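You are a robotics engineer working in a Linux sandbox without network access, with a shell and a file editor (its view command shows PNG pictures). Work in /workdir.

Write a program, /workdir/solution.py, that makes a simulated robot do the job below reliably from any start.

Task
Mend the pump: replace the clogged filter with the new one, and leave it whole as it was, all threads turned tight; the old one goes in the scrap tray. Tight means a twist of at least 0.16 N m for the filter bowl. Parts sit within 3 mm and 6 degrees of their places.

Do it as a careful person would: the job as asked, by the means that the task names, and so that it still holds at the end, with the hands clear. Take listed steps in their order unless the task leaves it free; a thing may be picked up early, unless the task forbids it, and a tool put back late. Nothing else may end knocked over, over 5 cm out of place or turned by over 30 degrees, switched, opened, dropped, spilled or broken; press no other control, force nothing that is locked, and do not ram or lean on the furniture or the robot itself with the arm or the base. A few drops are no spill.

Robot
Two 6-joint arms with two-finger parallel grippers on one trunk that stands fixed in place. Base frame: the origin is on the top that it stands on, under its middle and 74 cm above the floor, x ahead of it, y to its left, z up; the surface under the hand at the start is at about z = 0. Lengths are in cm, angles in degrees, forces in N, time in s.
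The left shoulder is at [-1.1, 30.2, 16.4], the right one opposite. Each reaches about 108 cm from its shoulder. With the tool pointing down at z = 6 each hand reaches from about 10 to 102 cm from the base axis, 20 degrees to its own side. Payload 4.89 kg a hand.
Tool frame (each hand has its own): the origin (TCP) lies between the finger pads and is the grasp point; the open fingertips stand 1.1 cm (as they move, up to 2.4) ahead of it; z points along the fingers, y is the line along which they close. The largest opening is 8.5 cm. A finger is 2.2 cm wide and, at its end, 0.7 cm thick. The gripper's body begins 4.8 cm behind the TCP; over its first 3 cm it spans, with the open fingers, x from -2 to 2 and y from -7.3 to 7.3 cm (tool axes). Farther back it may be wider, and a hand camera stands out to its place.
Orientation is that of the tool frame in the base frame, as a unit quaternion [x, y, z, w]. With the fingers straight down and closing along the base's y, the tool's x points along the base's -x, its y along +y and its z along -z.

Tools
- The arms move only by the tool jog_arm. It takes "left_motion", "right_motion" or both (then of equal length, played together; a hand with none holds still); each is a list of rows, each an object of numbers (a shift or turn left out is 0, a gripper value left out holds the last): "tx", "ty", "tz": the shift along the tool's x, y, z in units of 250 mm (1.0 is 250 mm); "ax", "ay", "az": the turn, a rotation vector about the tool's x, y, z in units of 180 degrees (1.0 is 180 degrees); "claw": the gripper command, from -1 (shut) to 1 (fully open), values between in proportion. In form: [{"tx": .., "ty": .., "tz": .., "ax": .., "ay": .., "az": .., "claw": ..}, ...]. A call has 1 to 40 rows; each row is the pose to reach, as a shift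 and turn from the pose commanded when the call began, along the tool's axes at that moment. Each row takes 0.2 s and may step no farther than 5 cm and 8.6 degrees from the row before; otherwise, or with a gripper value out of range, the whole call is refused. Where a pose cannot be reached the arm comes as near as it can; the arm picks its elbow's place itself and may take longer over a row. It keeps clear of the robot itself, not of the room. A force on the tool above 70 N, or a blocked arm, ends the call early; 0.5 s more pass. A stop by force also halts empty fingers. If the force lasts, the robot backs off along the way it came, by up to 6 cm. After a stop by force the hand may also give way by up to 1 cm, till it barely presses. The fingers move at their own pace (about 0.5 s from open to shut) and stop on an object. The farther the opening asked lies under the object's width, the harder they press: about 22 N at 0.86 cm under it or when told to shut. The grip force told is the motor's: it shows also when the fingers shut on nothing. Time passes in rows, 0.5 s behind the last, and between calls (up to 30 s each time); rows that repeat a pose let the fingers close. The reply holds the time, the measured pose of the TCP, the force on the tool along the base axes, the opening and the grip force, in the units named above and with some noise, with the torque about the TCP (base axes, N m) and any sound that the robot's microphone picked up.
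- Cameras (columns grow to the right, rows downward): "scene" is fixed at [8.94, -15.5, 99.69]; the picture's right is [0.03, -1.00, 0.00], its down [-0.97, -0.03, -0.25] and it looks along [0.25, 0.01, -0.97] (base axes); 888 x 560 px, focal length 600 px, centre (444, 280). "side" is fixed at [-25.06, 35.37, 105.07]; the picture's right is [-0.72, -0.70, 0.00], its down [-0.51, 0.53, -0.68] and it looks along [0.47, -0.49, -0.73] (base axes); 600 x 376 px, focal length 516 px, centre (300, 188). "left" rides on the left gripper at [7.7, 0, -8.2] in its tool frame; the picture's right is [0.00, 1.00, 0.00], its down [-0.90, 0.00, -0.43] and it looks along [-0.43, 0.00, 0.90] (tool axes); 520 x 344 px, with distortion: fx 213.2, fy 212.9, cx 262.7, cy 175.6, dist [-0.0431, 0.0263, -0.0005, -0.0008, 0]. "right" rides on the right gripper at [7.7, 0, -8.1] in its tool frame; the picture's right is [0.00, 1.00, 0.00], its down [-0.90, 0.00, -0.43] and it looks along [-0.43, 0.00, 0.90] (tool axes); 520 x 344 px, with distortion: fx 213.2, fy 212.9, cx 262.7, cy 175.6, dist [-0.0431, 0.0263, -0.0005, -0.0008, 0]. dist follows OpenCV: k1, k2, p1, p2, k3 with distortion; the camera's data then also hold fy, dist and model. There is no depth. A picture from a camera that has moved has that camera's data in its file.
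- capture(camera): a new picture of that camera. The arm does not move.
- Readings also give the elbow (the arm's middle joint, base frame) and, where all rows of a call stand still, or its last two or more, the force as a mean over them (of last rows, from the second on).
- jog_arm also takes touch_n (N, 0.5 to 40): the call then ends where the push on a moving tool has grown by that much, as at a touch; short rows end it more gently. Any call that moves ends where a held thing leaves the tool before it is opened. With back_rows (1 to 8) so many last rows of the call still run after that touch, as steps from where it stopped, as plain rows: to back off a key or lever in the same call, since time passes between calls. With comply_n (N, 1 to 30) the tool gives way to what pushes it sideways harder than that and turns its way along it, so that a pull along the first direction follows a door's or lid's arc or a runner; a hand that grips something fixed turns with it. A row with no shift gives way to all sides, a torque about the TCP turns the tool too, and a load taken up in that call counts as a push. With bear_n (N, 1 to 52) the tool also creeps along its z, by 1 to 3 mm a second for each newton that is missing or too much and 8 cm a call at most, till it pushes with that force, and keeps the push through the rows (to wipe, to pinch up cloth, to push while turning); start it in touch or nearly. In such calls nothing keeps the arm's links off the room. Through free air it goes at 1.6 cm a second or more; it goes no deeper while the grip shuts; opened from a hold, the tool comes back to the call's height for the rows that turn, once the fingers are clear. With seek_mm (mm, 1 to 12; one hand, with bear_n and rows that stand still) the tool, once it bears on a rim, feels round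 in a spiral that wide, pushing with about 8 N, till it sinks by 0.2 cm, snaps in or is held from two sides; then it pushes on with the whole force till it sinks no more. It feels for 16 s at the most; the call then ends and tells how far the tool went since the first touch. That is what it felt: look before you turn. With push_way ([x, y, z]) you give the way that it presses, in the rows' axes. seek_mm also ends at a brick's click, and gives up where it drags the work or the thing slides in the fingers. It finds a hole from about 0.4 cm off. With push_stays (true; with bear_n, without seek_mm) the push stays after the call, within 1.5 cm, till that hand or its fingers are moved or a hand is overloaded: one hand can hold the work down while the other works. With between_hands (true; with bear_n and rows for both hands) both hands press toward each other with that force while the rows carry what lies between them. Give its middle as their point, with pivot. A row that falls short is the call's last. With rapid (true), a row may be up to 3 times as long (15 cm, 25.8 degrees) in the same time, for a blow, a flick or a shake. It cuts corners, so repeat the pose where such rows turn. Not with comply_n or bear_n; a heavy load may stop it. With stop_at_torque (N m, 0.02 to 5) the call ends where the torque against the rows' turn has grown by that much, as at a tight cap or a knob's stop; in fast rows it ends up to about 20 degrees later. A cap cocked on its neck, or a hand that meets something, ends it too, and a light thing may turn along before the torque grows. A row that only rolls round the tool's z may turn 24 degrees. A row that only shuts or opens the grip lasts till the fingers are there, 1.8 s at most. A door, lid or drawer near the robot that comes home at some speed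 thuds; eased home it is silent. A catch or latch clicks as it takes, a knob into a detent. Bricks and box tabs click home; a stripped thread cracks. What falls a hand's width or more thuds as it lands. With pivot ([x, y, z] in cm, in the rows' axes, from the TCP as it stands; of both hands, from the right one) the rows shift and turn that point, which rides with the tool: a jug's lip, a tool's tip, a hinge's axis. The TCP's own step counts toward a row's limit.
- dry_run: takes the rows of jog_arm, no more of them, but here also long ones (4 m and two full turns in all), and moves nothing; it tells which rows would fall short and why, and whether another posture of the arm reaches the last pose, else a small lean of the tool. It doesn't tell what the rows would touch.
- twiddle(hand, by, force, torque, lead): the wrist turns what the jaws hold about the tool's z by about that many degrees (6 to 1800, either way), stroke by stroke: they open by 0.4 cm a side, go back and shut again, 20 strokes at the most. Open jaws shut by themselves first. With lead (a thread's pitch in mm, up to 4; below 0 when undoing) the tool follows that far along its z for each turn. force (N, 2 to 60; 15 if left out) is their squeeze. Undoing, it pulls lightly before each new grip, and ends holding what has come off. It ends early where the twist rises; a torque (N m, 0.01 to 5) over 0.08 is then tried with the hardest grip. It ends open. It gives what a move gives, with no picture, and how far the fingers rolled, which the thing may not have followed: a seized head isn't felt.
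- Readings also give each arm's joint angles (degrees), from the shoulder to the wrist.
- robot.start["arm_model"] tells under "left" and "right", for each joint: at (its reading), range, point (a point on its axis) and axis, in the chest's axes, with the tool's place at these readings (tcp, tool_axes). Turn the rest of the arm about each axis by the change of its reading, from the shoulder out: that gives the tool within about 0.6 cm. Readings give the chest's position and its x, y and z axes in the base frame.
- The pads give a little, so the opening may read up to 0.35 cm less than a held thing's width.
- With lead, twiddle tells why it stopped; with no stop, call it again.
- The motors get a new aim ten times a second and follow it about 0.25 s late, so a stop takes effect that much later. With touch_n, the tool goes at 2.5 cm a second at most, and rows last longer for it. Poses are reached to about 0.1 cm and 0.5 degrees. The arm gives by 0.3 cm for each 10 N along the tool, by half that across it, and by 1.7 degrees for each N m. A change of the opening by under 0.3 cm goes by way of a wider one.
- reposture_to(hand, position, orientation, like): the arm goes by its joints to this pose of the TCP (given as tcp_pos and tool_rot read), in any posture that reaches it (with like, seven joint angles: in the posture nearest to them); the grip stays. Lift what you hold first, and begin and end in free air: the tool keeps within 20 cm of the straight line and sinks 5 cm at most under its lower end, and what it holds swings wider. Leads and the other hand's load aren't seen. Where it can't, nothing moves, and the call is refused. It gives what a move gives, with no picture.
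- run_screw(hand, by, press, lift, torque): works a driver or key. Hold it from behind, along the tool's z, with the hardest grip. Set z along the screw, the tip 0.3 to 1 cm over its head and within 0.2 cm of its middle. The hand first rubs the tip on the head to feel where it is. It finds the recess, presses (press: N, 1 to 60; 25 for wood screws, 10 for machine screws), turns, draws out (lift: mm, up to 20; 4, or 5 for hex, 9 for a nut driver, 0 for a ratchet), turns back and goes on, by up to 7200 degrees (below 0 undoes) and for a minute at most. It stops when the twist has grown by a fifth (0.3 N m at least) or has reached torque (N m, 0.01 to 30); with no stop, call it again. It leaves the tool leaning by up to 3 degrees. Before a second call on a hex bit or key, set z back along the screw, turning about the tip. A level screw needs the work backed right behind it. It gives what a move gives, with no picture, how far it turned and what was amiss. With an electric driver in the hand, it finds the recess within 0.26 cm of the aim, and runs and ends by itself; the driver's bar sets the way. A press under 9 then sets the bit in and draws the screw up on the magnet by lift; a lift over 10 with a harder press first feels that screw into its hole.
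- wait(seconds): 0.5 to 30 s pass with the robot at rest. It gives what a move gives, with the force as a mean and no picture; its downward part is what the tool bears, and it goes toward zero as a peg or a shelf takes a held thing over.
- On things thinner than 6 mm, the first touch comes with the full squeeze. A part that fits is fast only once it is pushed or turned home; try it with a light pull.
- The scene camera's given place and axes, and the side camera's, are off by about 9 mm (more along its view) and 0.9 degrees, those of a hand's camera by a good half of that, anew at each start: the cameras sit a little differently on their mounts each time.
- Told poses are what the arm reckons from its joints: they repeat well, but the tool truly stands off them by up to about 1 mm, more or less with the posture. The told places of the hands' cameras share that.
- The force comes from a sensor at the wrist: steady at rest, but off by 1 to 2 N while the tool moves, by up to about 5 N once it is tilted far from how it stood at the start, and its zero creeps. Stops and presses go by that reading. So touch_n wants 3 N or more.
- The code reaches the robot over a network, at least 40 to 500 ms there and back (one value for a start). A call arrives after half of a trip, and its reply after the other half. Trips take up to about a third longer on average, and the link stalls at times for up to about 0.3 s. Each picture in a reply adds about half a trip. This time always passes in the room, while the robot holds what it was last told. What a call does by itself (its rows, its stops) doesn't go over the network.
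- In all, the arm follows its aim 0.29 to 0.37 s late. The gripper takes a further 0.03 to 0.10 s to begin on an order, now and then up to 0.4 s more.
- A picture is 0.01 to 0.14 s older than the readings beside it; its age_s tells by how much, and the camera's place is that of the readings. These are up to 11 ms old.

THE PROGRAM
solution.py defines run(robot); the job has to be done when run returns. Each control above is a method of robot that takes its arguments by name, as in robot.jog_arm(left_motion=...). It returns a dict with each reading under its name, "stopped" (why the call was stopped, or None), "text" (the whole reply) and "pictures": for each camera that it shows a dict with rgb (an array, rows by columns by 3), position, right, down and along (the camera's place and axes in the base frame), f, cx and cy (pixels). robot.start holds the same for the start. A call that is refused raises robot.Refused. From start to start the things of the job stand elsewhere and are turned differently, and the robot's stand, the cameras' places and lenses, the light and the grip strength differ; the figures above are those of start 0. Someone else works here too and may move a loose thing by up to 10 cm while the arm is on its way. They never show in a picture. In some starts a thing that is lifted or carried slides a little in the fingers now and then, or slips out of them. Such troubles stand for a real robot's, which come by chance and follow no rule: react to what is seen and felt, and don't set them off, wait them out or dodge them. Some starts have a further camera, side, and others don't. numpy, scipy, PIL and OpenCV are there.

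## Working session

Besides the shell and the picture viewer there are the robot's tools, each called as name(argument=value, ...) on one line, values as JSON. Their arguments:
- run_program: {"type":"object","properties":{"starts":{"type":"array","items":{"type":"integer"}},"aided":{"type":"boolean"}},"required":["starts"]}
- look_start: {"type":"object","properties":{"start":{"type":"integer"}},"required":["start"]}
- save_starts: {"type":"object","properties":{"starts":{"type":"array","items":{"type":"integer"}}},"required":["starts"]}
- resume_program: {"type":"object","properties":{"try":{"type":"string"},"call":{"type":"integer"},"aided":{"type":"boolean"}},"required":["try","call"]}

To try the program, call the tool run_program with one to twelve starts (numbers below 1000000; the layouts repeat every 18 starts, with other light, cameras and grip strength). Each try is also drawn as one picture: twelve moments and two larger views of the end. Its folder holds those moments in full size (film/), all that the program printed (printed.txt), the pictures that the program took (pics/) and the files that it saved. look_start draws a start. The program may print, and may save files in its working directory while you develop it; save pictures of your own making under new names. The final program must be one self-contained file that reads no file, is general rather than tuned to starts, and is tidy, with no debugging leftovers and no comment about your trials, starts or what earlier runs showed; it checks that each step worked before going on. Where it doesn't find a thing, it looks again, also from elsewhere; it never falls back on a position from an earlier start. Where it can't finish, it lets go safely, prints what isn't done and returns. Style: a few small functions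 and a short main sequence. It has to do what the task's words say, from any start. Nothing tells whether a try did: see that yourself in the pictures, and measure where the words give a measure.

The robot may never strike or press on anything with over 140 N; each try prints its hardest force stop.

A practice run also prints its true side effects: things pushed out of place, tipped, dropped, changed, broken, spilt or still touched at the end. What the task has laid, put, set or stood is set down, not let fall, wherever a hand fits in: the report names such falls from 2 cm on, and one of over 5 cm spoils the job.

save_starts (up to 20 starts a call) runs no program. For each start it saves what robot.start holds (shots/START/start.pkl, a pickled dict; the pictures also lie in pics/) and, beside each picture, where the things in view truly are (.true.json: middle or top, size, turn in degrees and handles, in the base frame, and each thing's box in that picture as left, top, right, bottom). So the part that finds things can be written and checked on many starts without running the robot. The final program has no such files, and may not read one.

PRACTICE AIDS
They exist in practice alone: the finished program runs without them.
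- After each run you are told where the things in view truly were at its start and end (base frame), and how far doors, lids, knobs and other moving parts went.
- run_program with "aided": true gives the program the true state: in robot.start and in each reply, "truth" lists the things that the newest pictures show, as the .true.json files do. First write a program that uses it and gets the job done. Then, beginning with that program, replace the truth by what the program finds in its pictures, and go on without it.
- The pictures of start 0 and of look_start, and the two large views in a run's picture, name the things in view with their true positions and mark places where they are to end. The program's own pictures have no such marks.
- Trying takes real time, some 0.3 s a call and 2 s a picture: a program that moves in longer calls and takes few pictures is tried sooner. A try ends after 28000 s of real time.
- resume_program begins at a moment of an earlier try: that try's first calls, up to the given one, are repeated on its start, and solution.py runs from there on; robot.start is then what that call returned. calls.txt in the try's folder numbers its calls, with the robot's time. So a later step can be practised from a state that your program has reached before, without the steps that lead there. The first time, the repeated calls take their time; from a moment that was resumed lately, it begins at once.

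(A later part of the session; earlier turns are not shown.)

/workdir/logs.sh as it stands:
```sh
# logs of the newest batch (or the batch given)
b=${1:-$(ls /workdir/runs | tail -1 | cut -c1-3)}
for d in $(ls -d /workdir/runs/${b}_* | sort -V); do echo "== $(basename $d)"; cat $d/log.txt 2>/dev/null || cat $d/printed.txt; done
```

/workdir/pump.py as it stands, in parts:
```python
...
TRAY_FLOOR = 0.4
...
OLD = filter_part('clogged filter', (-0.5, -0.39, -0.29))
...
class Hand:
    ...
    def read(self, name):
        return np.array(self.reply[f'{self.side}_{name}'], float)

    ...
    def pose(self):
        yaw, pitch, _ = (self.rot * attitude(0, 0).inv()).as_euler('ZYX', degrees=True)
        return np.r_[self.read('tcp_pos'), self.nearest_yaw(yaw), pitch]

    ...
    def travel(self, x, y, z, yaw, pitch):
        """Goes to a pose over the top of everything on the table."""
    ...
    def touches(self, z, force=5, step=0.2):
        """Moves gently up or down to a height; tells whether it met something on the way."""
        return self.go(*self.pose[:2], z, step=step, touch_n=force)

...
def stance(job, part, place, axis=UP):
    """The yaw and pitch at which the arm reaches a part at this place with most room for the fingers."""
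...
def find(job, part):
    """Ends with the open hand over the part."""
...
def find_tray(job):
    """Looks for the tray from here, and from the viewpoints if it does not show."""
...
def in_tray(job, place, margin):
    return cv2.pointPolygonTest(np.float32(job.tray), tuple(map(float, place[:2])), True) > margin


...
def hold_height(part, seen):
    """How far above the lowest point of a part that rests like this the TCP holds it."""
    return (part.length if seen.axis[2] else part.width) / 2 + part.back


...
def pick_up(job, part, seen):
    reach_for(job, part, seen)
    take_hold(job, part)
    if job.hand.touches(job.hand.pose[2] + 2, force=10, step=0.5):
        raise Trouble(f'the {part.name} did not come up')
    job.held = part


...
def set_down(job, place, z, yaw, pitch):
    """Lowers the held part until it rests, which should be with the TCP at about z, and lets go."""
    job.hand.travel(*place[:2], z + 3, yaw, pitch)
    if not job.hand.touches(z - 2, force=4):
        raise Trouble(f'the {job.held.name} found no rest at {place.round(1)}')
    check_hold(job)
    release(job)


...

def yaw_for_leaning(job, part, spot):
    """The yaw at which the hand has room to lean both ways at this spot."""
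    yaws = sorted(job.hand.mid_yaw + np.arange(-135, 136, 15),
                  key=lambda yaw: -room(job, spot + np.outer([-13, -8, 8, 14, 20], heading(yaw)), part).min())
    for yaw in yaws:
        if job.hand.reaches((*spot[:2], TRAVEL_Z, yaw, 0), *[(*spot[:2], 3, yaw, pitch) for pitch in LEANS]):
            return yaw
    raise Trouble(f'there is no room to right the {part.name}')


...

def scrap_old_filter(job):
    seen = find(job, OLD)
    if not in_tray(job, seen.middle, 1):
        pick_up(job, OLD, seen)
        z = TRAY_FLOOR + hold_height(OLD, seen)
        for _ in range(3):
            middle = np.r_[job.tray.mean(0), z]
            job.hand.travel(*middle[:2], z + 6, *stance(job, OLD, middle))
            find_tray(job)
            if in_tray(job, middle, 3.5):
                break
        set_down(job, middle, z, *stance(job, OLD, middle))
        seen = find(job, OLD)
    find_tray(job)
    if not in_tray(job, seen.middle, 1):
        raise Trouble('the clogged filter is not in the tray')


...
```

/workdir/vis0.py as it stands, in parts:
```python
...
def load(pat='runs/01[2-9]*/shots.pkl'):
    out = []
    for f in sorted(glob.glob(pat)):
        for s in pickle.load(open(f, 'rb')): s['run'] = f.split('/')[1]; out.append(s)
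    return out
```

run_program(starts=[2,7,8,9,11,12,14,15], aided=true)

```text
start 2: the program ran to its end; ended at 386 s after 179 calls; force stops 0; side effects: none; picture: runs/017_start2/film.png
truly, at the start (base frame, cm): new filter middle [24.7, 5.3, 2.2], turned 20.0 degrees; filter bowl middle [27.5, -16.0, 6.2], turned -90.0 degrees; clogged filter middle [27.5, -16.0, 6.1], turned -90.0 degrees; pump scrap top [15.7, -25.7, 0.4], turned -90.0 degrees; leaflet middle [62.5, -23.5, 13.3], turned -91.0 degrees; safety goggles middle [64.5, -66.0, 3.7], turned -100.0 degrees
truly, at the end (base frame, cm): new filter middle [27.5, -16.0, 6.1], turned -8.0 degrees; filter bowl middle [27.5, -16.0, 6.2], turned -58.0 degrees; clogged filter middle [15.9, -25.2, 1.8], turned 60.0 degrees; pump scrap top [15.7, -25.7, 0.4], turned -90.0 degrees; scrap tray middle [15.7, -25.7, 1.6], turned -90.0 degrees; bolt middle [10.5, 4.0, 0.9], turned -98.0 degrees; leaflet middle [62.5, -23.5, 13.3], turned -91.0 degrees

start 7: the program ran to its end; ended at 423 s after 204 calls; force stops 0; side effects: none; picture: runs/017_start7/film.png
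truly, at the start (base frame, cm): new filter middle [25.3, 3.4, 2.2], turned 49.0 degrees; filter bowl middle [27.5, -16.0, 6.2], turned -90.0 degrees; clogged filter middle [27.5, -16.0, 6.1], turned -90.0 degrees; pump scrap top [38.9, -35.2, 0.4], turned -78.0 degrees; leaflet middle [63.4, -16.3, 13.3], turned -88.0 degrees; safety goggles middle [64.5, -66.0, 3.7], turned -100.0 degrees; scrap tray middle [38.9, -35.2, 1.6], turned -78.0 degrees; torch middle [64.5, 32.0, 2.2], turned -76.0 degrees
truly, at the end (base frame, cm): new filter middle [27.5, -16.1, 6.1], turned 4.0 degrees; filter bowl middle [27.5, -16.0, 6.2], turned 71.0 degrees; clogged filter middle [38.4, -34.9, 2.6], turned -29.0 degrees; pump scrap top [38.9, -35.2, 0.4], turned -78.0 degrees; bolt middle [10.5, 4.0, 0.9], turned -98.0 degrees; scrap tray middle [38.9, -35.2, 1.6], turned -78.0 degrees; leaflet middle [63.4, -16.3, 13.3], turned -88.0 degrees

start 8: the program ran to its end; ended at 390 s after 195 calls; force stops 0; side effects: none; picture: runs/017_start8/film.png
truly, at the start (base frame, cm): new filter middle [19.6, -5.0, 2.2], turned 159.0 degrees; filter bowl middle [27.5, -16.0, 6.2], turned -90.0 degrees; clogged filter middle [27.5, -16.0, 6.1], turned -90.0 degrees; pump scrap top [29.9, -37.7, 0.4], turned -75.0 degrees; leaflet middle [61.4, -15.1, 13.3], turned -95.0 degrees; safety goggles middle [64.5, -66.0, 3.7], turned -100.0 degrees; bolt middle [10.5, 4.0, 0.9], turned -98.0 degrees
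truly, at the end (base frame, cm): new filter middle [27.5, -15.9, 6.1], turned 91.0 degrees; filter bowl middle [27.5, -16.0, 6.2], turned -60.0 degrees; clogged filter middle [29.2, -37.1, 2.6], turned -121.0 degrees; pump scrap top [29.9, -37.7, 0.4], turned -75.0 degrees; scrap tray middle [29.9, -37.7, 1.6], turned -75.0 degrees; leaflet middle [61.4, -15.1, 13.3], turned -95.0 degrees

start 9: the program ran to its end; ended at 425 s after 189 calls; force stops 0; side effects: none; picture: runs/017_start9/film.png
truly, at the start (base frame, cm): new filter middle [19.6, 7.9, 2.2], turned 121.0 degrees; filter bowl middle [27.5, -16.0, 6.2], turned -90.0 degrees; clogged filter middle [27.5, -16.0, 6.1], turned -90.0 degrees; pump scrap top [31.3, -36.5, 0.4], turned -124.0 degrees; safety goggles middle [64.5, -66.0, 3.7], turned -100.0 degrees; leaflet middle [65.1, -11.8, 13.3], turned -91.0 degrees; scrap tray middle [31.3, -36.5, 1.6], turned -124.0 degrees
truly, at the end (base frame, cm): new filter middle [27.5, -16.1, 6.1], turned 138.0 degrees; filter bowl middle [27.5, -16.0, 6.2], turned 34.0 degrees; clogged filter middle [30.8, -36.2, 2.6], turned 165.0 degrees; pump scrap top [31.3, -36.5, 0.4], turned -124.0 degrees; bolt middle [10.5, 4.0, 0.9], turned -98.0 degrees; scrap tray middle [31.3, -36.5, 1.6], turned -124.0 degrees; leaflet middle [65.1, -11.8, 13.3], turned -91.0 degrees

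start 11: the program ran to its end; ended at 339 s after 140 calls; force stops 0; side effects: none; picture: runs/017_start11/film.png
truly, at the start (base frame, cm): new filter middle [21.2, -1.8, 2.2], turned -47.0 degrees; filter bowl middle [27.5, -16.0, 6.2], turned -90.0 degrees; clogged filter middle [27.5, -16.0, 6.1], turned -90.0 degrees; pump scrap top [41.6, -35.0, 0.4], turned -83.0 degrees; leaflet middle [61.7, -2.3, 13.3], turned -92.0 degrees; safety goggles middle [64.5, -66.0, 3.7], turned -100.0 degrees; scrap tray middle [41.6, -35.0, 1.6], turned -83.0 degrees; torch middle [64.5, 32.0, 2.2], turned -76.0 degrees
truly, at the end (base frame, cm): new filter middle [27.5, -16.0, 6.1], turned -141.0 degrees; filter bowl middle [27.5, -16.0, 6.2], turned 23.0 degrees; clogged filter middle [41.8, -35.0, 2.6], turned -122.0 degrees; pump scrap top [41.6, -35.0, 0.4], turned -83.0 degrees; bolt middle [10.5, 4.0, 0.9], turned -98.0 degrees; scrap tray middle [41.6, -35.0, 1.6], turned -83.0 degrees; leaflet middle [61.7, -2.3, 13.3], turned -92.0 degrees

start 12: the program ran to its end; ended at 370 s after 184 calls; force stops 0; side effects: none; picture: runs/017_start12/film.png
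truly, at the start (base frame, cm): new filter middle [27.9, 0.6, 2.2], turned 101.0 degrees; filter bowl middle [27.5, -16.0, 6.2], turned -90.0 degrees; clogged filter middle [27.5, -16.0, 6.1], turned -90.0 degrees; pump scrap top [33.0, -37.0, 0.4], turned -80.0 degrees; scrap tray middle [33.0, -37.0, 1.6], turned -80.0 degrees; leaflet middle [60.3, -24.3, 13.3], turned -98.0 degrees; safety goggles middle [64.5, -66.0, 3.7], turned -100.0 degrees; spanner middle [6.5, -60.0, 0.4], turned -99.0 degrees
truly, at the end (base frame, cm): new filter middle [27.5, -16.0, 6.1], turned 51.0 degrees; filter bowl middle [27.5, -16.0, 6.2], turned 36.0 degrees; clogged filter middle [33.1, -37.3, 1.8], turned 75.0 degrees; pump scrap top [33.0, -37.0, 0.4], turned -80.0 degrees; bolt middle [10.5, 4.0, 0.9], turned -98.0 degrees; scrap tray middle [33.0, -37.0, 1.6], turned -80.0 degrees; leaflet middle [60.3, -24.3, 13.3], turned -98.0 degrees

start 14: the program ran to its end; ended at 293 s after 143 calls; force stops 0; side effects: none; picture: runs/017_start14/film.png
truly, at the start (base frame, cm): new filter middle [31.0, -1.9, 2.2], turned -6.0 degrees; filter bowl middle [27.5, -16.0, 6.2], turned -90.0 degrees; clogged filter middle [27.5, -16.0, 6.1], turned -90.0 degrees; pump scrap top [31.1, -38.5, 0.4], turned -73.0 degrees; safety goggles middle [64.5, -66.0, 3.7], turned -100.0 degrees; scrap tray middle [31.1, -38.5, 1.6], turned -73.0 degrees; leaflet middle [60.6, -24.1, 13.3], turned -105.0 degrees
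truly, at the end (base frame, cm): new filter middle [27.6, -16.1, 6.1], turned -90.0 degrees; filter bowl middle [27.5, -16.0, 6.2], turned 33.0 degrees; clogged filter middle [31.0, -38.8, 2.6], turned -132.0 degrees; pump scrap top [31.1, -38.5, 0.4], turned -73.0 degrees; bolt middle [10.5, 4.0, 0.9], turned -98.0 degrees; scrap tray middle [31.1, -38.5, 1.6], turned -73.0 degrees; leaflet middle [60.6, -24.1, 13.3], turned -105.0 degrees

start 15: the program ran to its end; ended at 319 s after 169 calls; force stops 0; side effects: none; picture: runs/017_start15/film.png
truly, at the start (base frame, cm): new filter middle [23.1, -0.6, 2.2], turned 157.0 degrees; filter bowl middle [27.5, -16.0, 6.2], turned -90.0 degrees; clogged filter middle [27.5, -16.0, 6.1], turned -90.0 degrees; pump scrap top [37.2, -40.9, 0.4], turned -91.0 degrees; safety goggles middle [64.5, -66.0, 3.7], turned -100.0 degrees; leaflet middle [60.4, -27.1, 13.3], turned -87.0 degrees; bolt middle [10.5, 4.0, 0.9], turned -98.0 degrees; scrap tray middle [37.2, -40.9, 1.6], turned -91.0 degrees
truly, at the end (base frame, cm): new filter middle [27.5, -16.0, 6.1], turned 71.0 degrees; filter bowl middle [27.5, -16.0, 6.2], turned 52.0 degrees; clogged filter middle [37.0, -39.8, 2.6], turned -128.0 degrees; pump scrap top [37.2, -40.9, 0.4], turned -91.0 degrees; bolt middle [10.5, 4.0, 0.9], turned -98.0 degrees; scrap tray middle [37.2, -40.9, 1.6], turned -91.0 degrees; leaflet middle [60.4, -27.1, 13.3], turned -87.0 degrees
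```

```bash
cd /workdir; sh logs.sh 017 | cut -c1-230; cat /tmp/scen.json
```

```text
== 017_start2
SCENARIO {'drop': [['clog', 1, 0.5, 15]]}
[16 33s] centre_on_pump True axis [ 27.67 -16.01] cam [0.09 0.28 0.  ] mid -57
[20 42s] feel_top filter bowl 2.27 F [-0.3  0.2 -0.4]
   [71 173s] clogged filter: [27.6, -16.1, 12.7]->[21.6, -21.0, 12.7] tilt 1->15 in hand [0.0, 0.0, 1.5]->[0.0, 0.0, 1.5] open 2.77->2.77
   [72 174s] clogged filter: [21.6, -21.0, 12.7]->[24.1, -28.0, 1.4] tilt 15->90 in hand [0.0, 0.0, 1.5]->[2.5, -4.8, 13.9] open 2.77->8.53
   [73 176s] clogged filter: [24.1, -28.0, 1.4]->[24.0, -28.3, 1.4] tilt 90->90 in hand [2.5, -4.8, 13.9]->[2.8, -4.9, 14.0] open 8.53->0.0
scrap_old_filter: TEST DROP
[81 184s] look clogged filter NONE near [ 21.82 -20.61] truth [24.0, -28.3, 1.4] tilt 90
   seek [ 27.39 -15.93   7.61 -56.73  -1.26] ft hand): it sank and bears again, or is held from two sides; the commanded pose is now th ['h: [-0.19, 0.08, 0.03]']
[137 276s] feel_top new filter 2.31 F [0.1 0.3 0.5]
[173 375s] screw_tight ['N-197/7.59', 'N-197/7.28', 'Y-60/7.13', 0.17, 0.18, 0.2, 0.23, 0.25, 0.27]
[177 383s] feel_top filter bowl 2.30 F [-0.3  0.1  0.6]
The pump is mended.
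END 385s calls 179 {'new fil': ([27.5, -16.0, 6.1], 0, -8.0), 'filter ': ([27.5, -16.0, 6.2], 0, -58.0), 'clogged': ([15.9, -25.2, 1.8], 90, 60.0), 'scrap t': ([15.7, -25.7, 1.6], 0, -90.0)}
== 017_start7
SCENARIO {'drop': [['filter', 1, 0.6, 25]]}
[16 31s] centre_on_pump True axis [ 27.35 -15.97] cam [ 0.18 -0.15  0.  ] mid -57
[20 40s] feel_top filter bowl 2.38 F [-0.2  0.   0. ]
   [45 113s] filter bowl: [27.5, -16.1, 6.8]->[27.4, -16.2, 6.9] tilt 2->5 in hand [0.2, 0.0, 1.1]->[0.3, 0.1, 1.1] open 4.81->4.81
   [47 116s] filter bowl: [27.4, -16.2, 6.9]->[27.5, -16.0, 6.8] tilt 5->0 in hand [0.3, 0.1, 1.1]->[0.1, 0.0, 1.2] open 4.81->6.83
   [50 135s] filter bowl: [27.5, -16.0, 6.8]->[27.3, -16.4, 7.0] tilt 0->6 in hand [0.3, -0.0, 1.1]->[0.4, 0.0, 1.2] open 4.83->4.81
   [54 144s] filter bowl: [27.2, -16.3, 13.1]->[32.6, 1.2, 13.3] tilt 6->19 in hand [0.4, 0.1, 1.2]->[0.3, 0.1, 1.1] open 4.81->4.81
   [55 145s] SOUND heard thud
   [55 145s] filter bowl: [32.6, 1.2, 13.3]->[26.7, -5.8, 2.9] tilt 19->92 in hand [0.3, 0.1, 1.1]->[2.9, 5.1, 13.8] open 4.81->8.53
   [56 146s] filter bowl: [26.7, -5.8, 2.9]->[26.5, -5.8, 2.6] tilt 92->93 in hand [2.9, 5.1, 13.8]->[2.8, 5.3, 14.1] open 8.53->0.0
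remove_bowl: TEST DROP
[65 157s] look filter bowl 0.80 ax [ 0.97 -0.26  0.  ] err [ 0.84  0.73 -0.1 ] z 10.4 yaw 38
   [80 179s] filter bowl: [26.5, -5.8, 2.6]->[26.7, -5.6, 2.6] tilt 93->93 in hand [-0.1, -0.3, 0.9]->[-0.2, 0.0, 0.9] open 7.45->4.89
   [87 192s] filter bowl: [36.4, 13.8, 2.6]->[35.4, 13.4, 2.6] tilt 92->93 in hand [-0.2, -0.0, 0.9]->[-0.3, -1.1, 0.9] open 4.89->7.07
   [89 197s] filter bowl: [35.4, 13.4, 2.5]->[36.3, 14.0, 2.5] tilt 92->92 in hand [-0.2, -1.1, 0.8]->[-0.0, -0.1, 1.1] open 7.07->4.91
   [91 202s] filter bowl: [36.1, 14.9, 6.5]->[36.5, 13.5, 6.1] tilt 92->2 in hand [0.0, -0.0, 1.0]->[-0.0, 0.0, 1.0] open 4.91->4.91
[145 278s] look new filter 0.75 ax [0. 0. 1.] err [-0.47  0.11  0.  ] z 8.2 yaw -12
   seek [ 27.36 -15.77   7.48 -57.23  -0.01] ft hand): it sank and bears again, or is held from two sides; the commanded pose is now th [': [-0.05, 0.14, -1.69]']
[158 306s] feel_top new filter 2.38 F [-0.5  0.3 -0.4]
[198 412s] screw_tight ['N-197/7.65', 'N-197/7.29', 'Y-65/7.17', 0.13, 0.15, 0.16, 0.17, 0.19, 0.23, 0.26, 0.28, 0.28, 0.3]
[202 420s] feel_top filter bowl 2.38 F [-0.8  0.3 -0.2]
The pump is mended.
END 423s calls 204 {'new fil': ([27.5, -16.1, 6.1], 0, 4.0), 'filter ': ([27.5, -16.0, 6.2], 0, 71.0), 'clogged': ([38.4, -34.9, 2.6], 0, -29.0), 'scrap t': ([38.9, -35.2, 1.6], 0, -78.0)}
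== 017_start8
SCENARIO {'drop': [['new', 1, 0.5, 15]]}
[16 30s] centre_on_pump True axis [ 27.54 -16.02] cam [ 0.47  0.18 -0.  ] mid -57
[20 38s] feel_top filter bowl 2.33 F [-0.8  0.5  0.2]
   [45 108s] filter bowl: [27.5, -15.9, 6.8]->[27.6, -15.8, 7.0] tilt 0->3 in hand [-0.2, -0.0, 1.2]->[-0.1, -0.1, 1.1] open 4.8->4.8
   [47 110s] filter bowl: [27.5, -15.9, 6.9]->[27.5, -16.0, 6.8] tilt 3->0 in hand [-0.1, 0.0, 1.1]->[0.0, 0.1, 1.1] open 4.8->6.8
   [97 193s] new filter: [19.6, -5.0, 12.8]->[23.4, -10.8, 12.8] tilt 0->15 in hand [-0.0, -0.0, 1.5]->[-0.0, -0.1, 1.4] open 2.8->2.8
   [98 194s] SOUND heard thud
   [98 194s] new filter: [23.4, -10.8, 12.8]->[19.2, -11.8, 1.4] tilt 15->90 in hand [-0.0, -0.1, 1.4]->[0.9, 1.7, 13.5] open 2.8->8.47
fit_new_filter: TEST DROP
   [127 240s] new filter: [20.1, 11.4, 4.9]->[21.4, 12.8, 5.2] tilt 91->1 in hand [-0.1, 0.0, 1.3]->[-0.1, 0.0, 1.4] open 2.8->2.8
   seek [ 27.33 -15.83   7.55 -57.24  -1.16] ft hand): it sank and bears again, or is held from two sides; the commanded pose is now th ['h: [-0.16, 0.15, 0.01]']
[154 290s] feel_top new filter 2.35 F [-0.3  0.7  0. ]
[189 380s] screw_tight ['N-197/7.62', 'N-197/7.23', 'Y-65/7.05', 0.22, 0.25, 0.22, 0.27, 0.28]
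[193 388s] feel_top filter bowl 2.35 F [-0.8  0.8 -0.2]
The pump is mended.
END 390s calls 195 {'new fil': ([27.5, -15.9, 6.1], 0, 91.0), 'filter ': ([27.5, -16.0, 6.2], 0, -60.0), 'clogged': ([29.2, -37.1, 2.6], 0, -121.0), 'scrap t': ([29.9, -37.7, 1.6], 0, -75.0)}
== 017_start9
SCENARIO {'drop': [['new', 1, 0.85]]}
[16 35s] centre_on_pump True axis [ 27.5  -16.12] cam [ 0.27 -0.15 -0.  ] mid -57
[20 45s] feel_top filter bowl 2.37 F [ 0.1 -0.2 -0.2]
   [92 205s] new filter: [26.3, -12.5, 12.7]->[25.2, -8.3, 1.7] tilt 0->99 in hand [0.1, 0.0, 1.5]->[4.1, 1.6, 12.5] open 2.76->8.48
fit_new_filter: TEST DROP
[100 214s] look new filter 0.59 ax [-0.26  0.97  0.  ] err [-0.    0.02 -0.3 ] z 13.4 yaw -68
[104 219s] look new filter 0.56 ax [-0.26  0.97  0.  ] err [-0.13  0.02 -0.3 ] z 10.4 yaw -75
[107 223s] look new filter 0.59 ax [-0.26  0.97  0.  ] err [-0.19  0.03 -0.3 ] z 7.5 yaw -75
   [116 246s] new filter: [18.5, -2.2, 1.7]->[18.6, -1.9, 1.4] tilt 101->90 in hand [0.1, -0.0, 1.2]->[-0.2, 0.0, 1.5] open 2.68->4.81
   [120 255s] new filter: [18.9, -1.2, 4.7]->[18.0, -3.3, 5.0] tilt 90->0 in hand [-0.2, 0.0, 1.6]->[-0.2, -0.0, 1.6] open 2.68->2.68
   seek [ 27.35 -15.85   7.54 -57.23  -0.19] ft hand): it sank and bears again, or is held from two sides; the commanded pose is now th [': [-0.16, 0.32, -1.85]']
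[147 311s] feel_top new filter 2.37 F [-0.4  0.1 -0.1]
[183 412s] screw_tight ['N-197/7.57', 'N-197/7.17', 'Y-60/6.94', 0.13, 0.18, 0.15, 0.18, 0.25, 0.27]
[187 422s] feel_top filter bowl 2.37 F [-0.5 -0.5 -0.7]
The pump is mended.
END 424s calls 189 {'new fil': ([27.5, -16.1, 6.1], 0, 138.0), 'filter ': ([27.5, -16.0, 6.2], 0, 34.0), 'clogged': ([30.8, -36.2, 2.6], 0, 165.0), 'scrap t': ([31.3, -36.5, 1.6], 0, -124.0)}
== 017_start11
SCENARIO {'offset': [-0.3, 0.4]}
[16 34s] centre_on_pump True axis [ 27.61 -15.85] cam [0.16 0.26 0.  ] mid -57
[20 43s] feel_top filter bowl 2.36 F [ 0.   0.  -0.1]
   [44 119s] filter bowl: [27.5, -16.0, 6.6]->[27.5, -15.8, 6.9] tilt 0->4 in hand [-0.1, 0.0, 1.4]->[-0.1, 0.0, 1.3] open 4.82->4.79
   [51 136s] filter bowl: [36.7, 2.2, 3.3]->[36.7, 2.0, 3.2] tilt 4->0 in hand [-0.1, -0.0, 1.4]->[0.1, -0.1, 1.5] open 4.79->6.98
   seek [ 27.52 -16.     7.56 -57.39  -0.87] ft hand): it sank and bears again, or is held from two sides; the commanded pose is now th ['h: [0.2, -0.47, -1.82]']
[96 217s] feel_top new filter 2.37 F [-0.1 -0.2  0. ]
   seek [ 27.42 -15.83   7.82 -57.39   0.15] ft hand): it sank and bears again, or is held from two sides; the commanded pose is now th [': [0.09, -0.28, -0.29]']
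[134 327s] screw_tight ['N-197/7.53', 'N-197/7.19', 'Y-66/7.11', 0.16, 0.18, 0.14, 0.19, 0.23, 0.24, 0.28]
[138 336s] feel_top filter bowl 2.34 F [-0.4 -0.1  0. ]
The pump is mended.
END 338s calls 140 {'new fil': ([27.5, -16.0, 6.1], 0, -141.0), 'filter ': ([27.5, -16.0, 6.2], 0, 23.0), 'clogged': ([41.8, -35.0, 2.6], 0, -122.0), 'scrap t': ([41.6, -35.0, 1.6], 0, -83.0)}
== 017_start12
SCENARIO {'drop': [['clog', 1, 0.2], ['new', 1, 0.2]]}
[16 32s] centre_on_pump True axis [ 27.48 -15.91] cam [-0.36 -0.54  0.  ] mid -57
[20 41s] feel_top filter bowl 2.35 F [-0.2  0.2 -0.3]
   [45 117s] filter bowl: [27.5, -16.0, 6.8]->[27.6, -15.7, 8.3] tilt 0->3 in hand [0.1, -0.0, 1.3]->[0.1, -0.1, 1.3] open 4.84->4.8
   [51 129s] filter bowl: [36.5, 14.0, 3.3]->[36.5, 13.8, 3.2] tilt 3->0 in hand [0.1, -0.0, 1.3]->[0.3, -0.0, 1.3] open 4.8->7.04
   [66 151s] clogged filter: [28.6, -20.2, 12.6]->[29.0, -25.4, 1.4] tilt 0->90 in hand [0.1, 0.0, 1.6]->[5.1, -0.9, 12.8] open 2.76->8.53
scrap_old_filter: TEST DROP
   [118 221s] SOUND heard thud
   [118 221s] new filter: [27.8, -2.7, 12.7]->[27.7, -2.4, 2.2] tilt 1->0 in hand [-0.0, -0.0, 1.5]->[0.2, 0.2, 12.0] open 2.81->8.53
fit_new_filter: TEST DROP
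[144 261s] feel_top new filter 2.37 F [-0.1  0.2 -0.6]
[178 359s] screw_tight ['N-197/7.63', 'N-197/7.22', 'Y-64/6.95', 0.24, 0.26, 0.27, 0.31]
[182 367s] feel_top filter bowl 2.34 F [ 0.1  0.2 -0.3]
The pump is mended.
END 370s calls 184 {'new fil': ([27.5, -16.0, 6.1], 0, 51.0), 'filter ': ([27.5, -16.0, 6.2], 0, 36.0), 'clogged': ([33.1, -37.3, 1.8], 90, 75.0), 'scrap t': ([33.0, -37.0, 1.6], 0, -80.0)}
== 017_start14
SCENARIO {'offset': [0.35, 0]}
[16 29s] centre_on_pump True axis [ 27.59 -16.02] cam [ 0.42 -0.27 -0.  ] mid -58
[20 38s] feel_top filter bowl 2.29 F [-0.1  0.1  0.1]
   [45 110s] filter bowl: [27.5, -15.9, 6.8]->[27.7, -15.6, 8.3] tilt 0->6 in hand [-0.2, 0.1, 1.3]->[-0.1, -0.0, 1.3] open 4.79->4.79
   [48 114s] filter bowl: [27.7, -15.6, 12.9]->[22.7, 12.2, 12.3] tilt 6->7 in hand [-0.2, -0.0, 1.3]->[-0.2, 0.0, 1.8] open 4.79->4.79
   [51 120s] filter bowl: [22.7, 12.2, 3.4]->[22.5, 11.8, 3.2] tilt 7->0 in hand [-0.2, -0.0, 1.8]->[0.2, 0.0, 2.0] open 4.79->7.0
   seek [ 27.66 -16.2    7.57 -57.64  -0.17] ft hand): it sank and bears again, or is held from two sides; the commanded pose is now th [' [-0.28, -0.15, -1.79]']
[101 192s] feel_top new filter 2.31 F [0.2 0.  0.2]
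   [117 220s] filter bowl: [27.9, -15.9, 7.1]->[27.5, -16.0, 6.8] tilt 0->0 in hand [0.2, 0.0, 0.9]->[0.3, -0.4, 1.2] open 4.84->7.03
[137 282s] screw_tight ['N-197/7.59', 'N-197/7.26', 'Y-61/7.02', 0.17, 0.17, 0.19, 0.23, 0.25, 0.27]
[141 291s] feel_top filter bowl 2.30 F [ 0.5 -0.2  0.2]
The pump is mended.
END 293s calls 143 {'new fil': ([27.6, -16.1, 6.1], 0, -90.0), 'filter ': ([27.5, -16.0, 6.2], 0, 33.0), 'clogged': ([31.0, -38.8, 2.6], 0, -132.0), 'scrap t': ([31.1, -38.5, 1.6], 0, -73.0)}
== 017_start15
SCENARIO {'drop': [['filter', 2, 0.5]]}
[16 30s] centre_on_pump True axis [ 27.55 -15.96] cam [0.03 0.42 0.  ] mid -57
[20 38s] feel_top filter bowl 2.34 F [-0.5 -0.6 -0.8]
   [44 106s] filter bowl: [27.5, -16.0, 6.6]->[27.5, -15.8, 6.9] tilt 0->3 in hand [-0.1, 0.0, 1.3]->[-0.1, -0.0, 1.3] open 4.82->4.82
   [86 160s] new filter: [23.1, -0.6, 2.2]->[19.7, 3.8, 2.2] tilt 0->0 in hand [0.1, 0.0, 11.3]->[1.3, 5.4, 6.0] open 5.26->5.26
fit_new_filter: the new filter has moved
[110 195s] feel_top new filter 2.38 F [-0.8 -0.5 -0.6]
   [124 215s] SOUND heard thud
   [124 215s] filter bowl: [33.1, -7.1, 13.2]->[33.1, -7.1, 3.2] tilt 1->0 in hand [0.0, 0.0, 1.0]->[-0.0, -0.1, 11.0] open 4.93->8.53
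fit_bowl: TEST DROP
[163 309s] screw_tight ['N-196/7.57', 'N-197/7.21', 'Y-67/7.06', 0.19, 0.21, 0.25, 0.2, 0.3]
[167 317s] feel_top filter bowl 2.36 F [ 0.1 -0.7 -0.6]
The pump is mended.
END 319s calls 169 {'new fil': ([27.5, -16.0, 6.1], 0, 71.0), 'filter ': ([27.5, -16.0, 6.2], 0, 52.0), 'clogged': ([37.0, -39.8, 2.6], 0, -128.0), 'scrap t': ([37.2, -40.9, 1.6], 0, -91.0)}
[]
```

```bash
cd /workdir && python3 - <<'E'
import cv2,numpy as np,pickle,glob
import pump
im=cv2.imread('start0/pics/000_side.png'); print(im.shape)
L=pickle.load(open('runs/017_start12/looks.pkl','rb'))
print([(s['tag'],s['pose'].round(0).tolist()) for s in L][:8])
a=cv2.imread('shots/12/pics/000_scene.png') if glob.glob('shots/12/pics/000_scene.png') else None
print(glob.glob('shots/12/*'),glob.glob('shots/12/pics/*'))
E
```

```text
(376, 600, 3)
[('overviews', [26.0, -12.0, 30.0, 0.0, 0.0]), ('find_tray', [26.0, -12.0, 30.0, 0.0, 0.0]), ('centre_on_pump', [28.0, -16.0, 13.0, 33.0, -0.0]), ('centre_on_pump', [28.0, -16.0, 13.0, -147.0, -0.0]), ('look', [27.0, -16.0, 13.0, -147.0, 0.0]), ('look', [28.0, -16.0, 12.0, -147.0, 0.0]), ('look', [28.0, -16.0, 17.0, 83.0, -0.0]), ('look', [28.0, -16.0, 12.0, 83.0, -0.0])]
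['shots/12/start.pkl', 'shots/12/pics'] ['shots/12/pics/000_scene.png', 'shots/12/pics/000_left.json', 'shots/12/pics/000_left.png', 'shots/12/pics/000_side.true.json', 'shots/12/pics/000_scene.json', 'shots/12/pics/000_scene.true.json', 'shots/12/pics/000_right.true.json', 'shots/12/pics/000_right.png', 'shots/12/pics/000_left.true.json', 'shots/12/pics/000_side.json', 'shots/12/pics/000_right.json', 'shots/12/pics/000_side.png']
```

View /workdir/runs/017_start7/film.png

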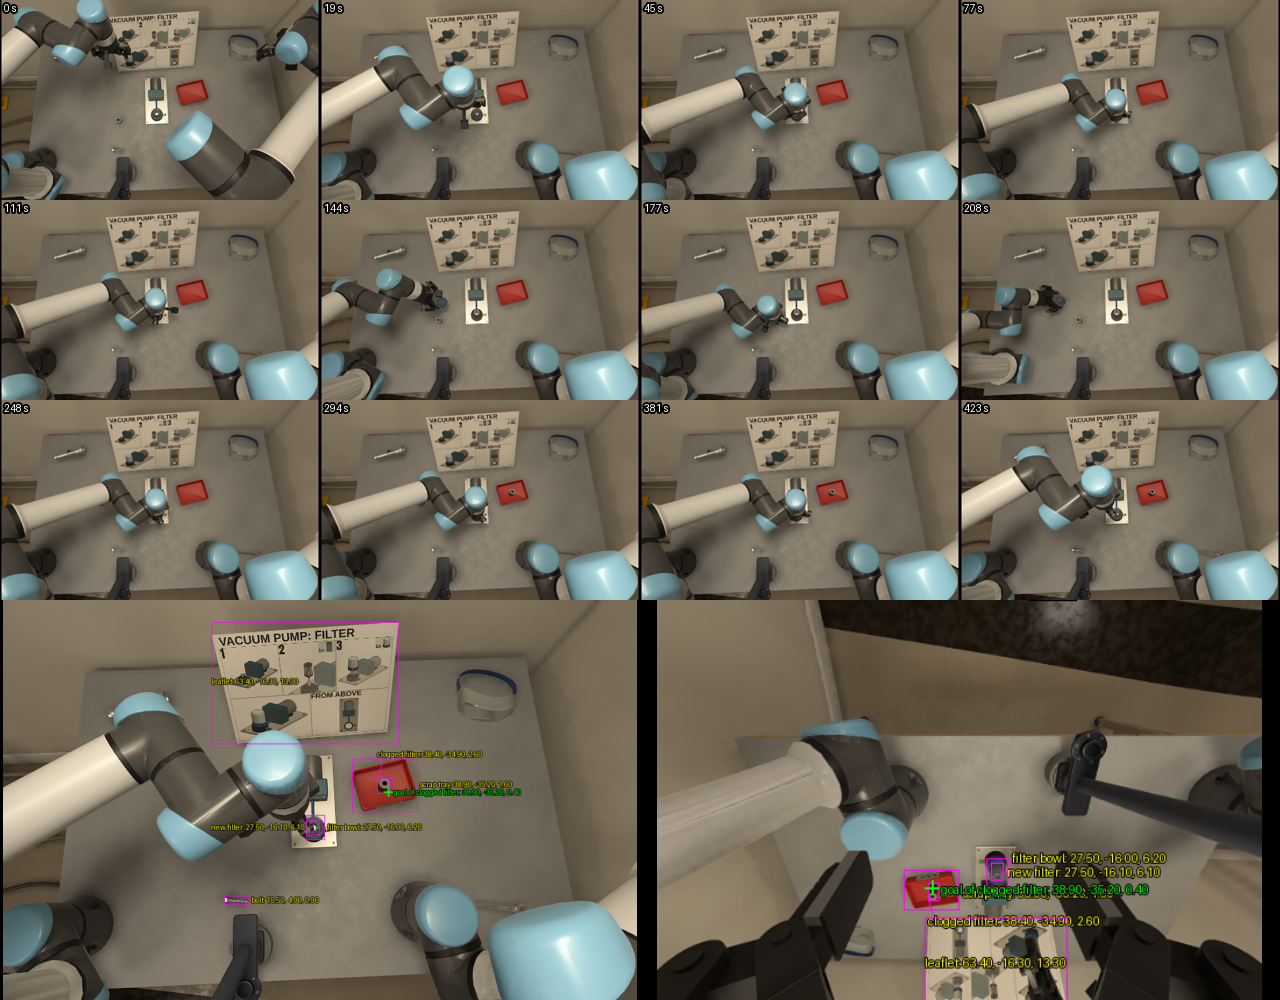

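```bash
cd /workdir && python3 - <<'E'
s=open('pump.py').read()
def rep(a,b,n=1):
    global s
    assert s.count(a)==n,(a,s.count(a))
    s=s.replace(a,b)
rep('''    job.hand.travel(*place[:2], z + 3, yaw, pitch)
    if not job.hand.touches(z - 2, force=4):
''','''    job.hand.travel(*place[:2], z + 3, yaw, pitch)
    if not job.hand.touches(z - 2, force=4) or job.hand.pose[2] > z + 2:
''')
rep('''def scrap_old_filter(job):
    seen = find(job, OLD)
    if not in_tray(job, seen.middle, 1):
        pick_up(job, OLD, seen)
        z = TRAY_FLOOR + hold_height(OLD, seen)
        for _ in range(3):
            middle = np.r_[job.tray.mean(0), z]
            job.hand.travel(*middle[:2], z + 6, *stance(job, OLD, middle))
            find_tray(job)
            if in_tray(job, middle, 3.5):
                break
        set_down(job, middle, z, *stance(job, OLD, middle))
        seen = find(job, OLD)
''','''def scrap_old_filter(job):
    seen = find(job, OLD)
    if not in_tray(job, seen.middle, 1):
        pick_up(job, OLD, seen)
        put_in_tray(job, TRAY_FLOOR + hold_height(OLD, seen))
        seen = find(job, OLD)
''')
rep('''def yaw_for_leaning(''','''def put_in_tray(job, z):
    """Carries the held part over the tray, looks whether that is still there, and sets the part down in it."""
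    for _ in range(3):
        middle = np.r_[job.tray.mean(0), z]
        angles = stance(job, job.held, middle)
        job.hand.travel(*middle[:2], z + 6, *angles)
        find_tray(job)
        if in_tray(job, middle, 3.5):
            break
    set_down(job, middle, z, *angles)


def yaw_for_leaning(''')
open('pump.py','w').write(s)
E
cat > /tmp/scen.json <<'E'
[{"drop":[["filter",1,0.5,50]]},{"drop":[["filter",2,0.88]]},{"drop":[["new",1,0.95,5]]},{"drop":[["clog",1,0.7,10]]},{"drop":[["filter",1,0.15,5]]},{"drop":[["new",1,0.3,-25]]},{"drop":[["clog",1,0.08,5],["filter",2,0.3,-30]]},{"drop":[["new",1,0.7,35]]},{"drop":[["clog",1,0.95,20],["new",1,0.6,-10]]}]
E
```

```text
(no output)
```

run_program(starts=[4,16,21,29,30,31,32,33,36], aided=true)

```text
start 4: the simulator could not run this start; take another

start 16: the program ran to its end; ended at 447 s after 201 calls; force stops 0; side effects: none; picture: runs/018_start16/film.png
truly, at the start (base frame, cm): new filter middle [15.4, 5.8, 2.2], turned 12.0 degrees; filter bowl middle [27.5, -16.0, 6.2], turned -90.0 degrees; clogged filter middle [27.5, -16.0, 6.1], turned -90.0 degrees; pump scrap top [28.1, -35.9, 0.4], turned -59.0 degrees; leaflet middle [61.2, -3.6, 13.3], turned -94.0 degrees; scrap tray middle [28.1, -35.9, 1.6], turned -59.0 degrees; safety goggles middle [64.5, -66.0, 3.7], turned -100.0 degrees; bolt middle [10.5, 4.0, 0.9], turned -98.0 degrees
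truly, at the end (base frame, cm): new filter middle [27.5, -16.0, 6.1], turned 74.0 degrees; filter bowl middle [27.5, -16.0, 6.2], turned 114.0 degrees; clogged filter middle [28.0, -35.9, 2.6], turned -90.0 degrees; pump scrap top [28.1, -35.9, 0.4], turned -59.0 degrees; bolt middle [10.5, 4.0, 0.9], turned -98.0 degrees; scrap tray middle [28.1, -35.9, 1.6], turned -59.0 degrees; leaflet middle [61.2, -3.6, 13.3], turned -94.0 degrees

start 21: the program ran to its end; ended at 433 s after 223 calls; force stops 0; side effects: none; picture: runs/018_start21/film.png
truly, at the start (base frame, cm): new filter middle [19.2, -23.0, 2.2], turned -71.0 degrees; filter bowl middle [27.5, -16.0, 6.2], turned -90.0 degrees; clogged filter middle [27.5, -16.0, 6.1], turned -90.0 degrees; pump scrap top [29.2, -36.0, 0.4], turned -77.0 degrees; leaflet middle [64.9, -8.7, 13.3], turned -93.0 degrees; safety goggles middle [64.5, -66.0, 3.7], turned -100.0 degrees; scrap tray middle [29.2, -36.0, 1.6], turned -77.0 degrees
truly, at the end (base frame, cm): new filter middle [27.5, -16.0, 6.1], turned -13.0 degrees; filter bowl middle [27.5, -16.0, 6.2], turned 37.0 degrees; clogged filter middle [28.6, -36.6, 2.6], turned -107.0 degrees; pump scrap top [29.2, -36.0, 0.4], turned -77.0 degrees; bolt middle [10.5, 4.0, 0.9], turned -98.0 degrees; scrap tray middle [29.2, -36.0, 1.6], turned -77.0 degrees; leaflet middle [64.9, -8.7, 13.3], turned -93.0 degrees

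start 29: the program ran to its end; ended at 440 s after 238 calls; force stops 0; side effects: none; picture: runs/018_start29/film.png
truly, at the start (base frame, cm): new filter middle [21.2, -1.8, 2.2], turned -47.0 degrees; filter bowl middle [27.5, -16.0, 6.2], turned -90.0 degrees; clogged filter middle [27.5, -16.0, 6.1], turned -90.0 degrees; pump scrap top [41.6, -35.0, 0.4], turned -83.0 degrees; leaflet middle [61.7, -2.3, 13.3], turned -92.0 degrees; scrap tray middle [41.6, -35.0, 1.6], turned -83.0 degrees
truly, at the end (base frame, cm): new filter middle [27.5, -16.1, 6.1], turned -74.0 degrees; filter bowl middle [27.5, -16.0, 6.2], turned -106.0 degrees; clogged filter middle [40.7, -35.1, 1.8], turned -120.0 degrees; pump scrap top [41.6, -35.0, 0.4], turned -83.0 degrees; bolt middle [10.5, 4.0, 0.9], turned -98.0 degrees; scrap tray middle [41.6, -35.0, 1.6], turned -83.0 degrees; leaflet middle [61.7, -2.3, 13.3], turned -92.0 degrees

start 30: the program ran to its end; ended at 231 s after 139 calls; force stops 0; side effects: none; picture: runs/018_start30/film.png
truly, at the start (base frame, cm): new filter middle [27.9, 0.6, 2.2], turned 101.0 degrees; filter bowl middle [27.5, -16.0, 6.2], turned -90.0 degrees; clogged filter middle [27.5, -16.0, 6.1], turned -90.0 degrees; pump scrap top [33.1, -37.0, 0.4], turned -80.0 degrees; leaflet middle [60.3, -24.2, 13.3], turned -98.0 degrees; safety goggles middle [64.5, -66.0, 3.7], turned -100.0 degrees; scrap tray middle [33.1, -37.0, 1.6], turned -80.0 degrees; spanner middle [6.5, -60.0, 0.4], turned -99.0 degrees
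truly, at the end (base frame, cm): new filter middle [26.3, 0.6, 1.4], turned 68.0 degrees; filter bowl middle [32.6, 16.0, 3.2], turned 15.0 degrees; clogged filter middle [33.0, -36.9, 2.6], turned -127.0 degrees; pump scrap top [33.1, -37.0, 0.4], turned -80.0 degrees; bolt middle [10.5, 4.0, 0.9], turned -98.0 degrees; scrap tray middle [33.1, -37.0, 1.6], turned -80.0 degrees; leaflet middle [60.3, -24.2, 13.3], turned -98.0 degrees

start 31: the program ran to its end; ended at 539 s after 384 calls; force stops 0; side effects: none; picture: runs/018_start31/film.png
truly, at the start (base frame, cm): new filter middle [27.5, 10.0, 2.2], turned 117.0 degrees; filter bowl middle [27.5, -16.0, 6.2], turned -90.0 degrees; clogged filter middle [27.5, -16.0, 6.1], turned -90.0 degrees; pump scrap top [39.4, -43.1, 0.4], turned -124.0 degrees; safety goggles middle [64.5, -66.0, 3.7], turned -100.0 degrees; scrap tray middle [39.4, -43.1, 1.6], turned -124.0 degrees; leaflet middle [65.3, -21.8, 13.3], turned -91.0 degrees; bolt middle [10.5, 4.0, 0.9], turned -98.0 degrees
truly, at the end (base frame, cm): new filter middle [28.0, -8.8, 1.8], turned 54.0 degrees; filter bowl middle [36.5, -0.1, 3.2], turned 28.0 degrees; clogged filter middle [40.2, -44.7, 2.6], turned 180.0 degrees; pump scrap top [39.4, -43.1, 0.4], turned -124.0 degrees; bolt middle [10.5, 4.0, 0.9], turned -98.0 degrees; scrap tray middle [39.4, -43.1, 1.6], turned -124.0 degrees; leaflet middle [65.3, -21.8, 13.3], turned -91.0 degrees

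start 32: the program ran to its end; ended at 408 s after 181 calls; force stops 0; side effects: none; picture: runs/018_start32/film.png
truly, at the start (base frame, cm): new filter middle [31.0, -1.9, 2.2], turned -6.0 degrees; filter bowl middle [27.5, -16.0, 6.2], turned -90.0 degrees; clogged filter middle [27.5, -16.0, 6.1], turned -90.0 degrees; pump scrap top [31.1, -38.5, 0.4], turned -73.0 degrees; leaflet middle [60.6, -24.1, 13.3], turned -105.0 degrees; safety goggles middle [64.5, -66.0, 3.7], turned -100.0 degrees; scrap tray middle [31.1, -38.5, 1.6], turned -73.0 degrees; bolt middle [10.5, 4.0, 0.9], turned -98.0 degrees
truly, at the end (base frame, cm): new filter middle [27.5, -16.1, 6.1], turned -116.0 degrees; filter bowl middle [27.5, -16.0, 6.2], turned -31.0 degrees; clogged filter middle [30.9, -37.8, 2.6], turned -126.0 degrees; pump scrap top [31.1, -38.5, 0.4], turned -73.0 degrees; bolt middle [10.5, 4.0, 0.9], turned -98.0 degrees; scrap tray middle [31.1, -38.5, 1.6], turned -73.0 degrees; leaflet middle [60.6, -24.1, 13.3], turned -105.0 degrees

start 33: the program ran to its end; ended at 383 s after 171 calls; force stops 0; side effects: none; picture: runs/018_start33/film.png
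truly, at the start (base frame, cm): new filter middle [23.1, -0.6, 2.2], turned 157.0 degrees; filter bowl middle [27.5, -16.0, 6.2], turned -90.0 degrees; clogged filter middle [27.5, -16.0, 6.1], turned -90.0 degrees; pump scrap top [37.2, -40.9, 0.4], turned -91.0 degrees; safety goggles middle [64.5, -66.0, 3.7], turned -100.0 degrees; scrap tray middle [37.2, -40.9, 1.6], turned -91.0 degrees; leaflet middle [60.4, -27.1, 13.3], turned -87.0 degrees
truly, at the end (base frame, cm): new filter middle [27.5, -16.1, 6.1], turned 46.0 degrees; filter bowl middle [27.5, -16.0, 6.2], turned -44.0 degrees; clogged filter middle [37.8, -41.9, 2.6], turned -128.0 degrees; pump scrap top [37.2, -40.9, 0.4], turned -91.0 degrees; bolt middle [10.5, 4.0, 0.9], turned -98.0 degrees; scrap tray middle [37.2, -40.9, 1.6], turned -91.0 degrees; leaflet middle [60.4, -27.1, 13.3], turned -87.0 degrees

start 36: the program ran to its end; ended at 298 s after 139 calls; force stops 0; side effects: none; picture: runs/018_start36/film.png
truly, at the start (base frame, cm): new filter middle [27.6, -3.3, 2.2], turned -149.0 degrees; filter bowl middle [27.5, -16.0, 6.2], turned -90.0 degrees; clogged filter middle [27.5, -16.0, 6.1], turned -90.0 degrees; pump scrap top [29.5, -40.7, 0.4], turned -69.0 degrees; leaflet middle [63.1, -14.3, 13.3], turned -94.0 degrees; safety goggles middle [64.5, -66.0, 3.7], turned -100.0 degrees
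truly, at the end (base frame, cm): new filter middle [27.5, -16.0, 6.1], turned 94.0 degrees; filter bowl middle [27.5, -16.0, 6.2], turned 26.0 degrees; clogged filter middle [28.6, -38.5, 1.8], turned 149.0 degrees; pump scrap top [29.5, -40.7, 0.4], turned -69.0 degrees; bolt middle [10.5, 4.0, 0.9], turned -98.0 degrees; scrap tray middle [29.5, -40.7, 1.6], turned -69.0 degrees; leaflet middle [63.1, -14.3, 13.3], turned -94.0 degrees
```

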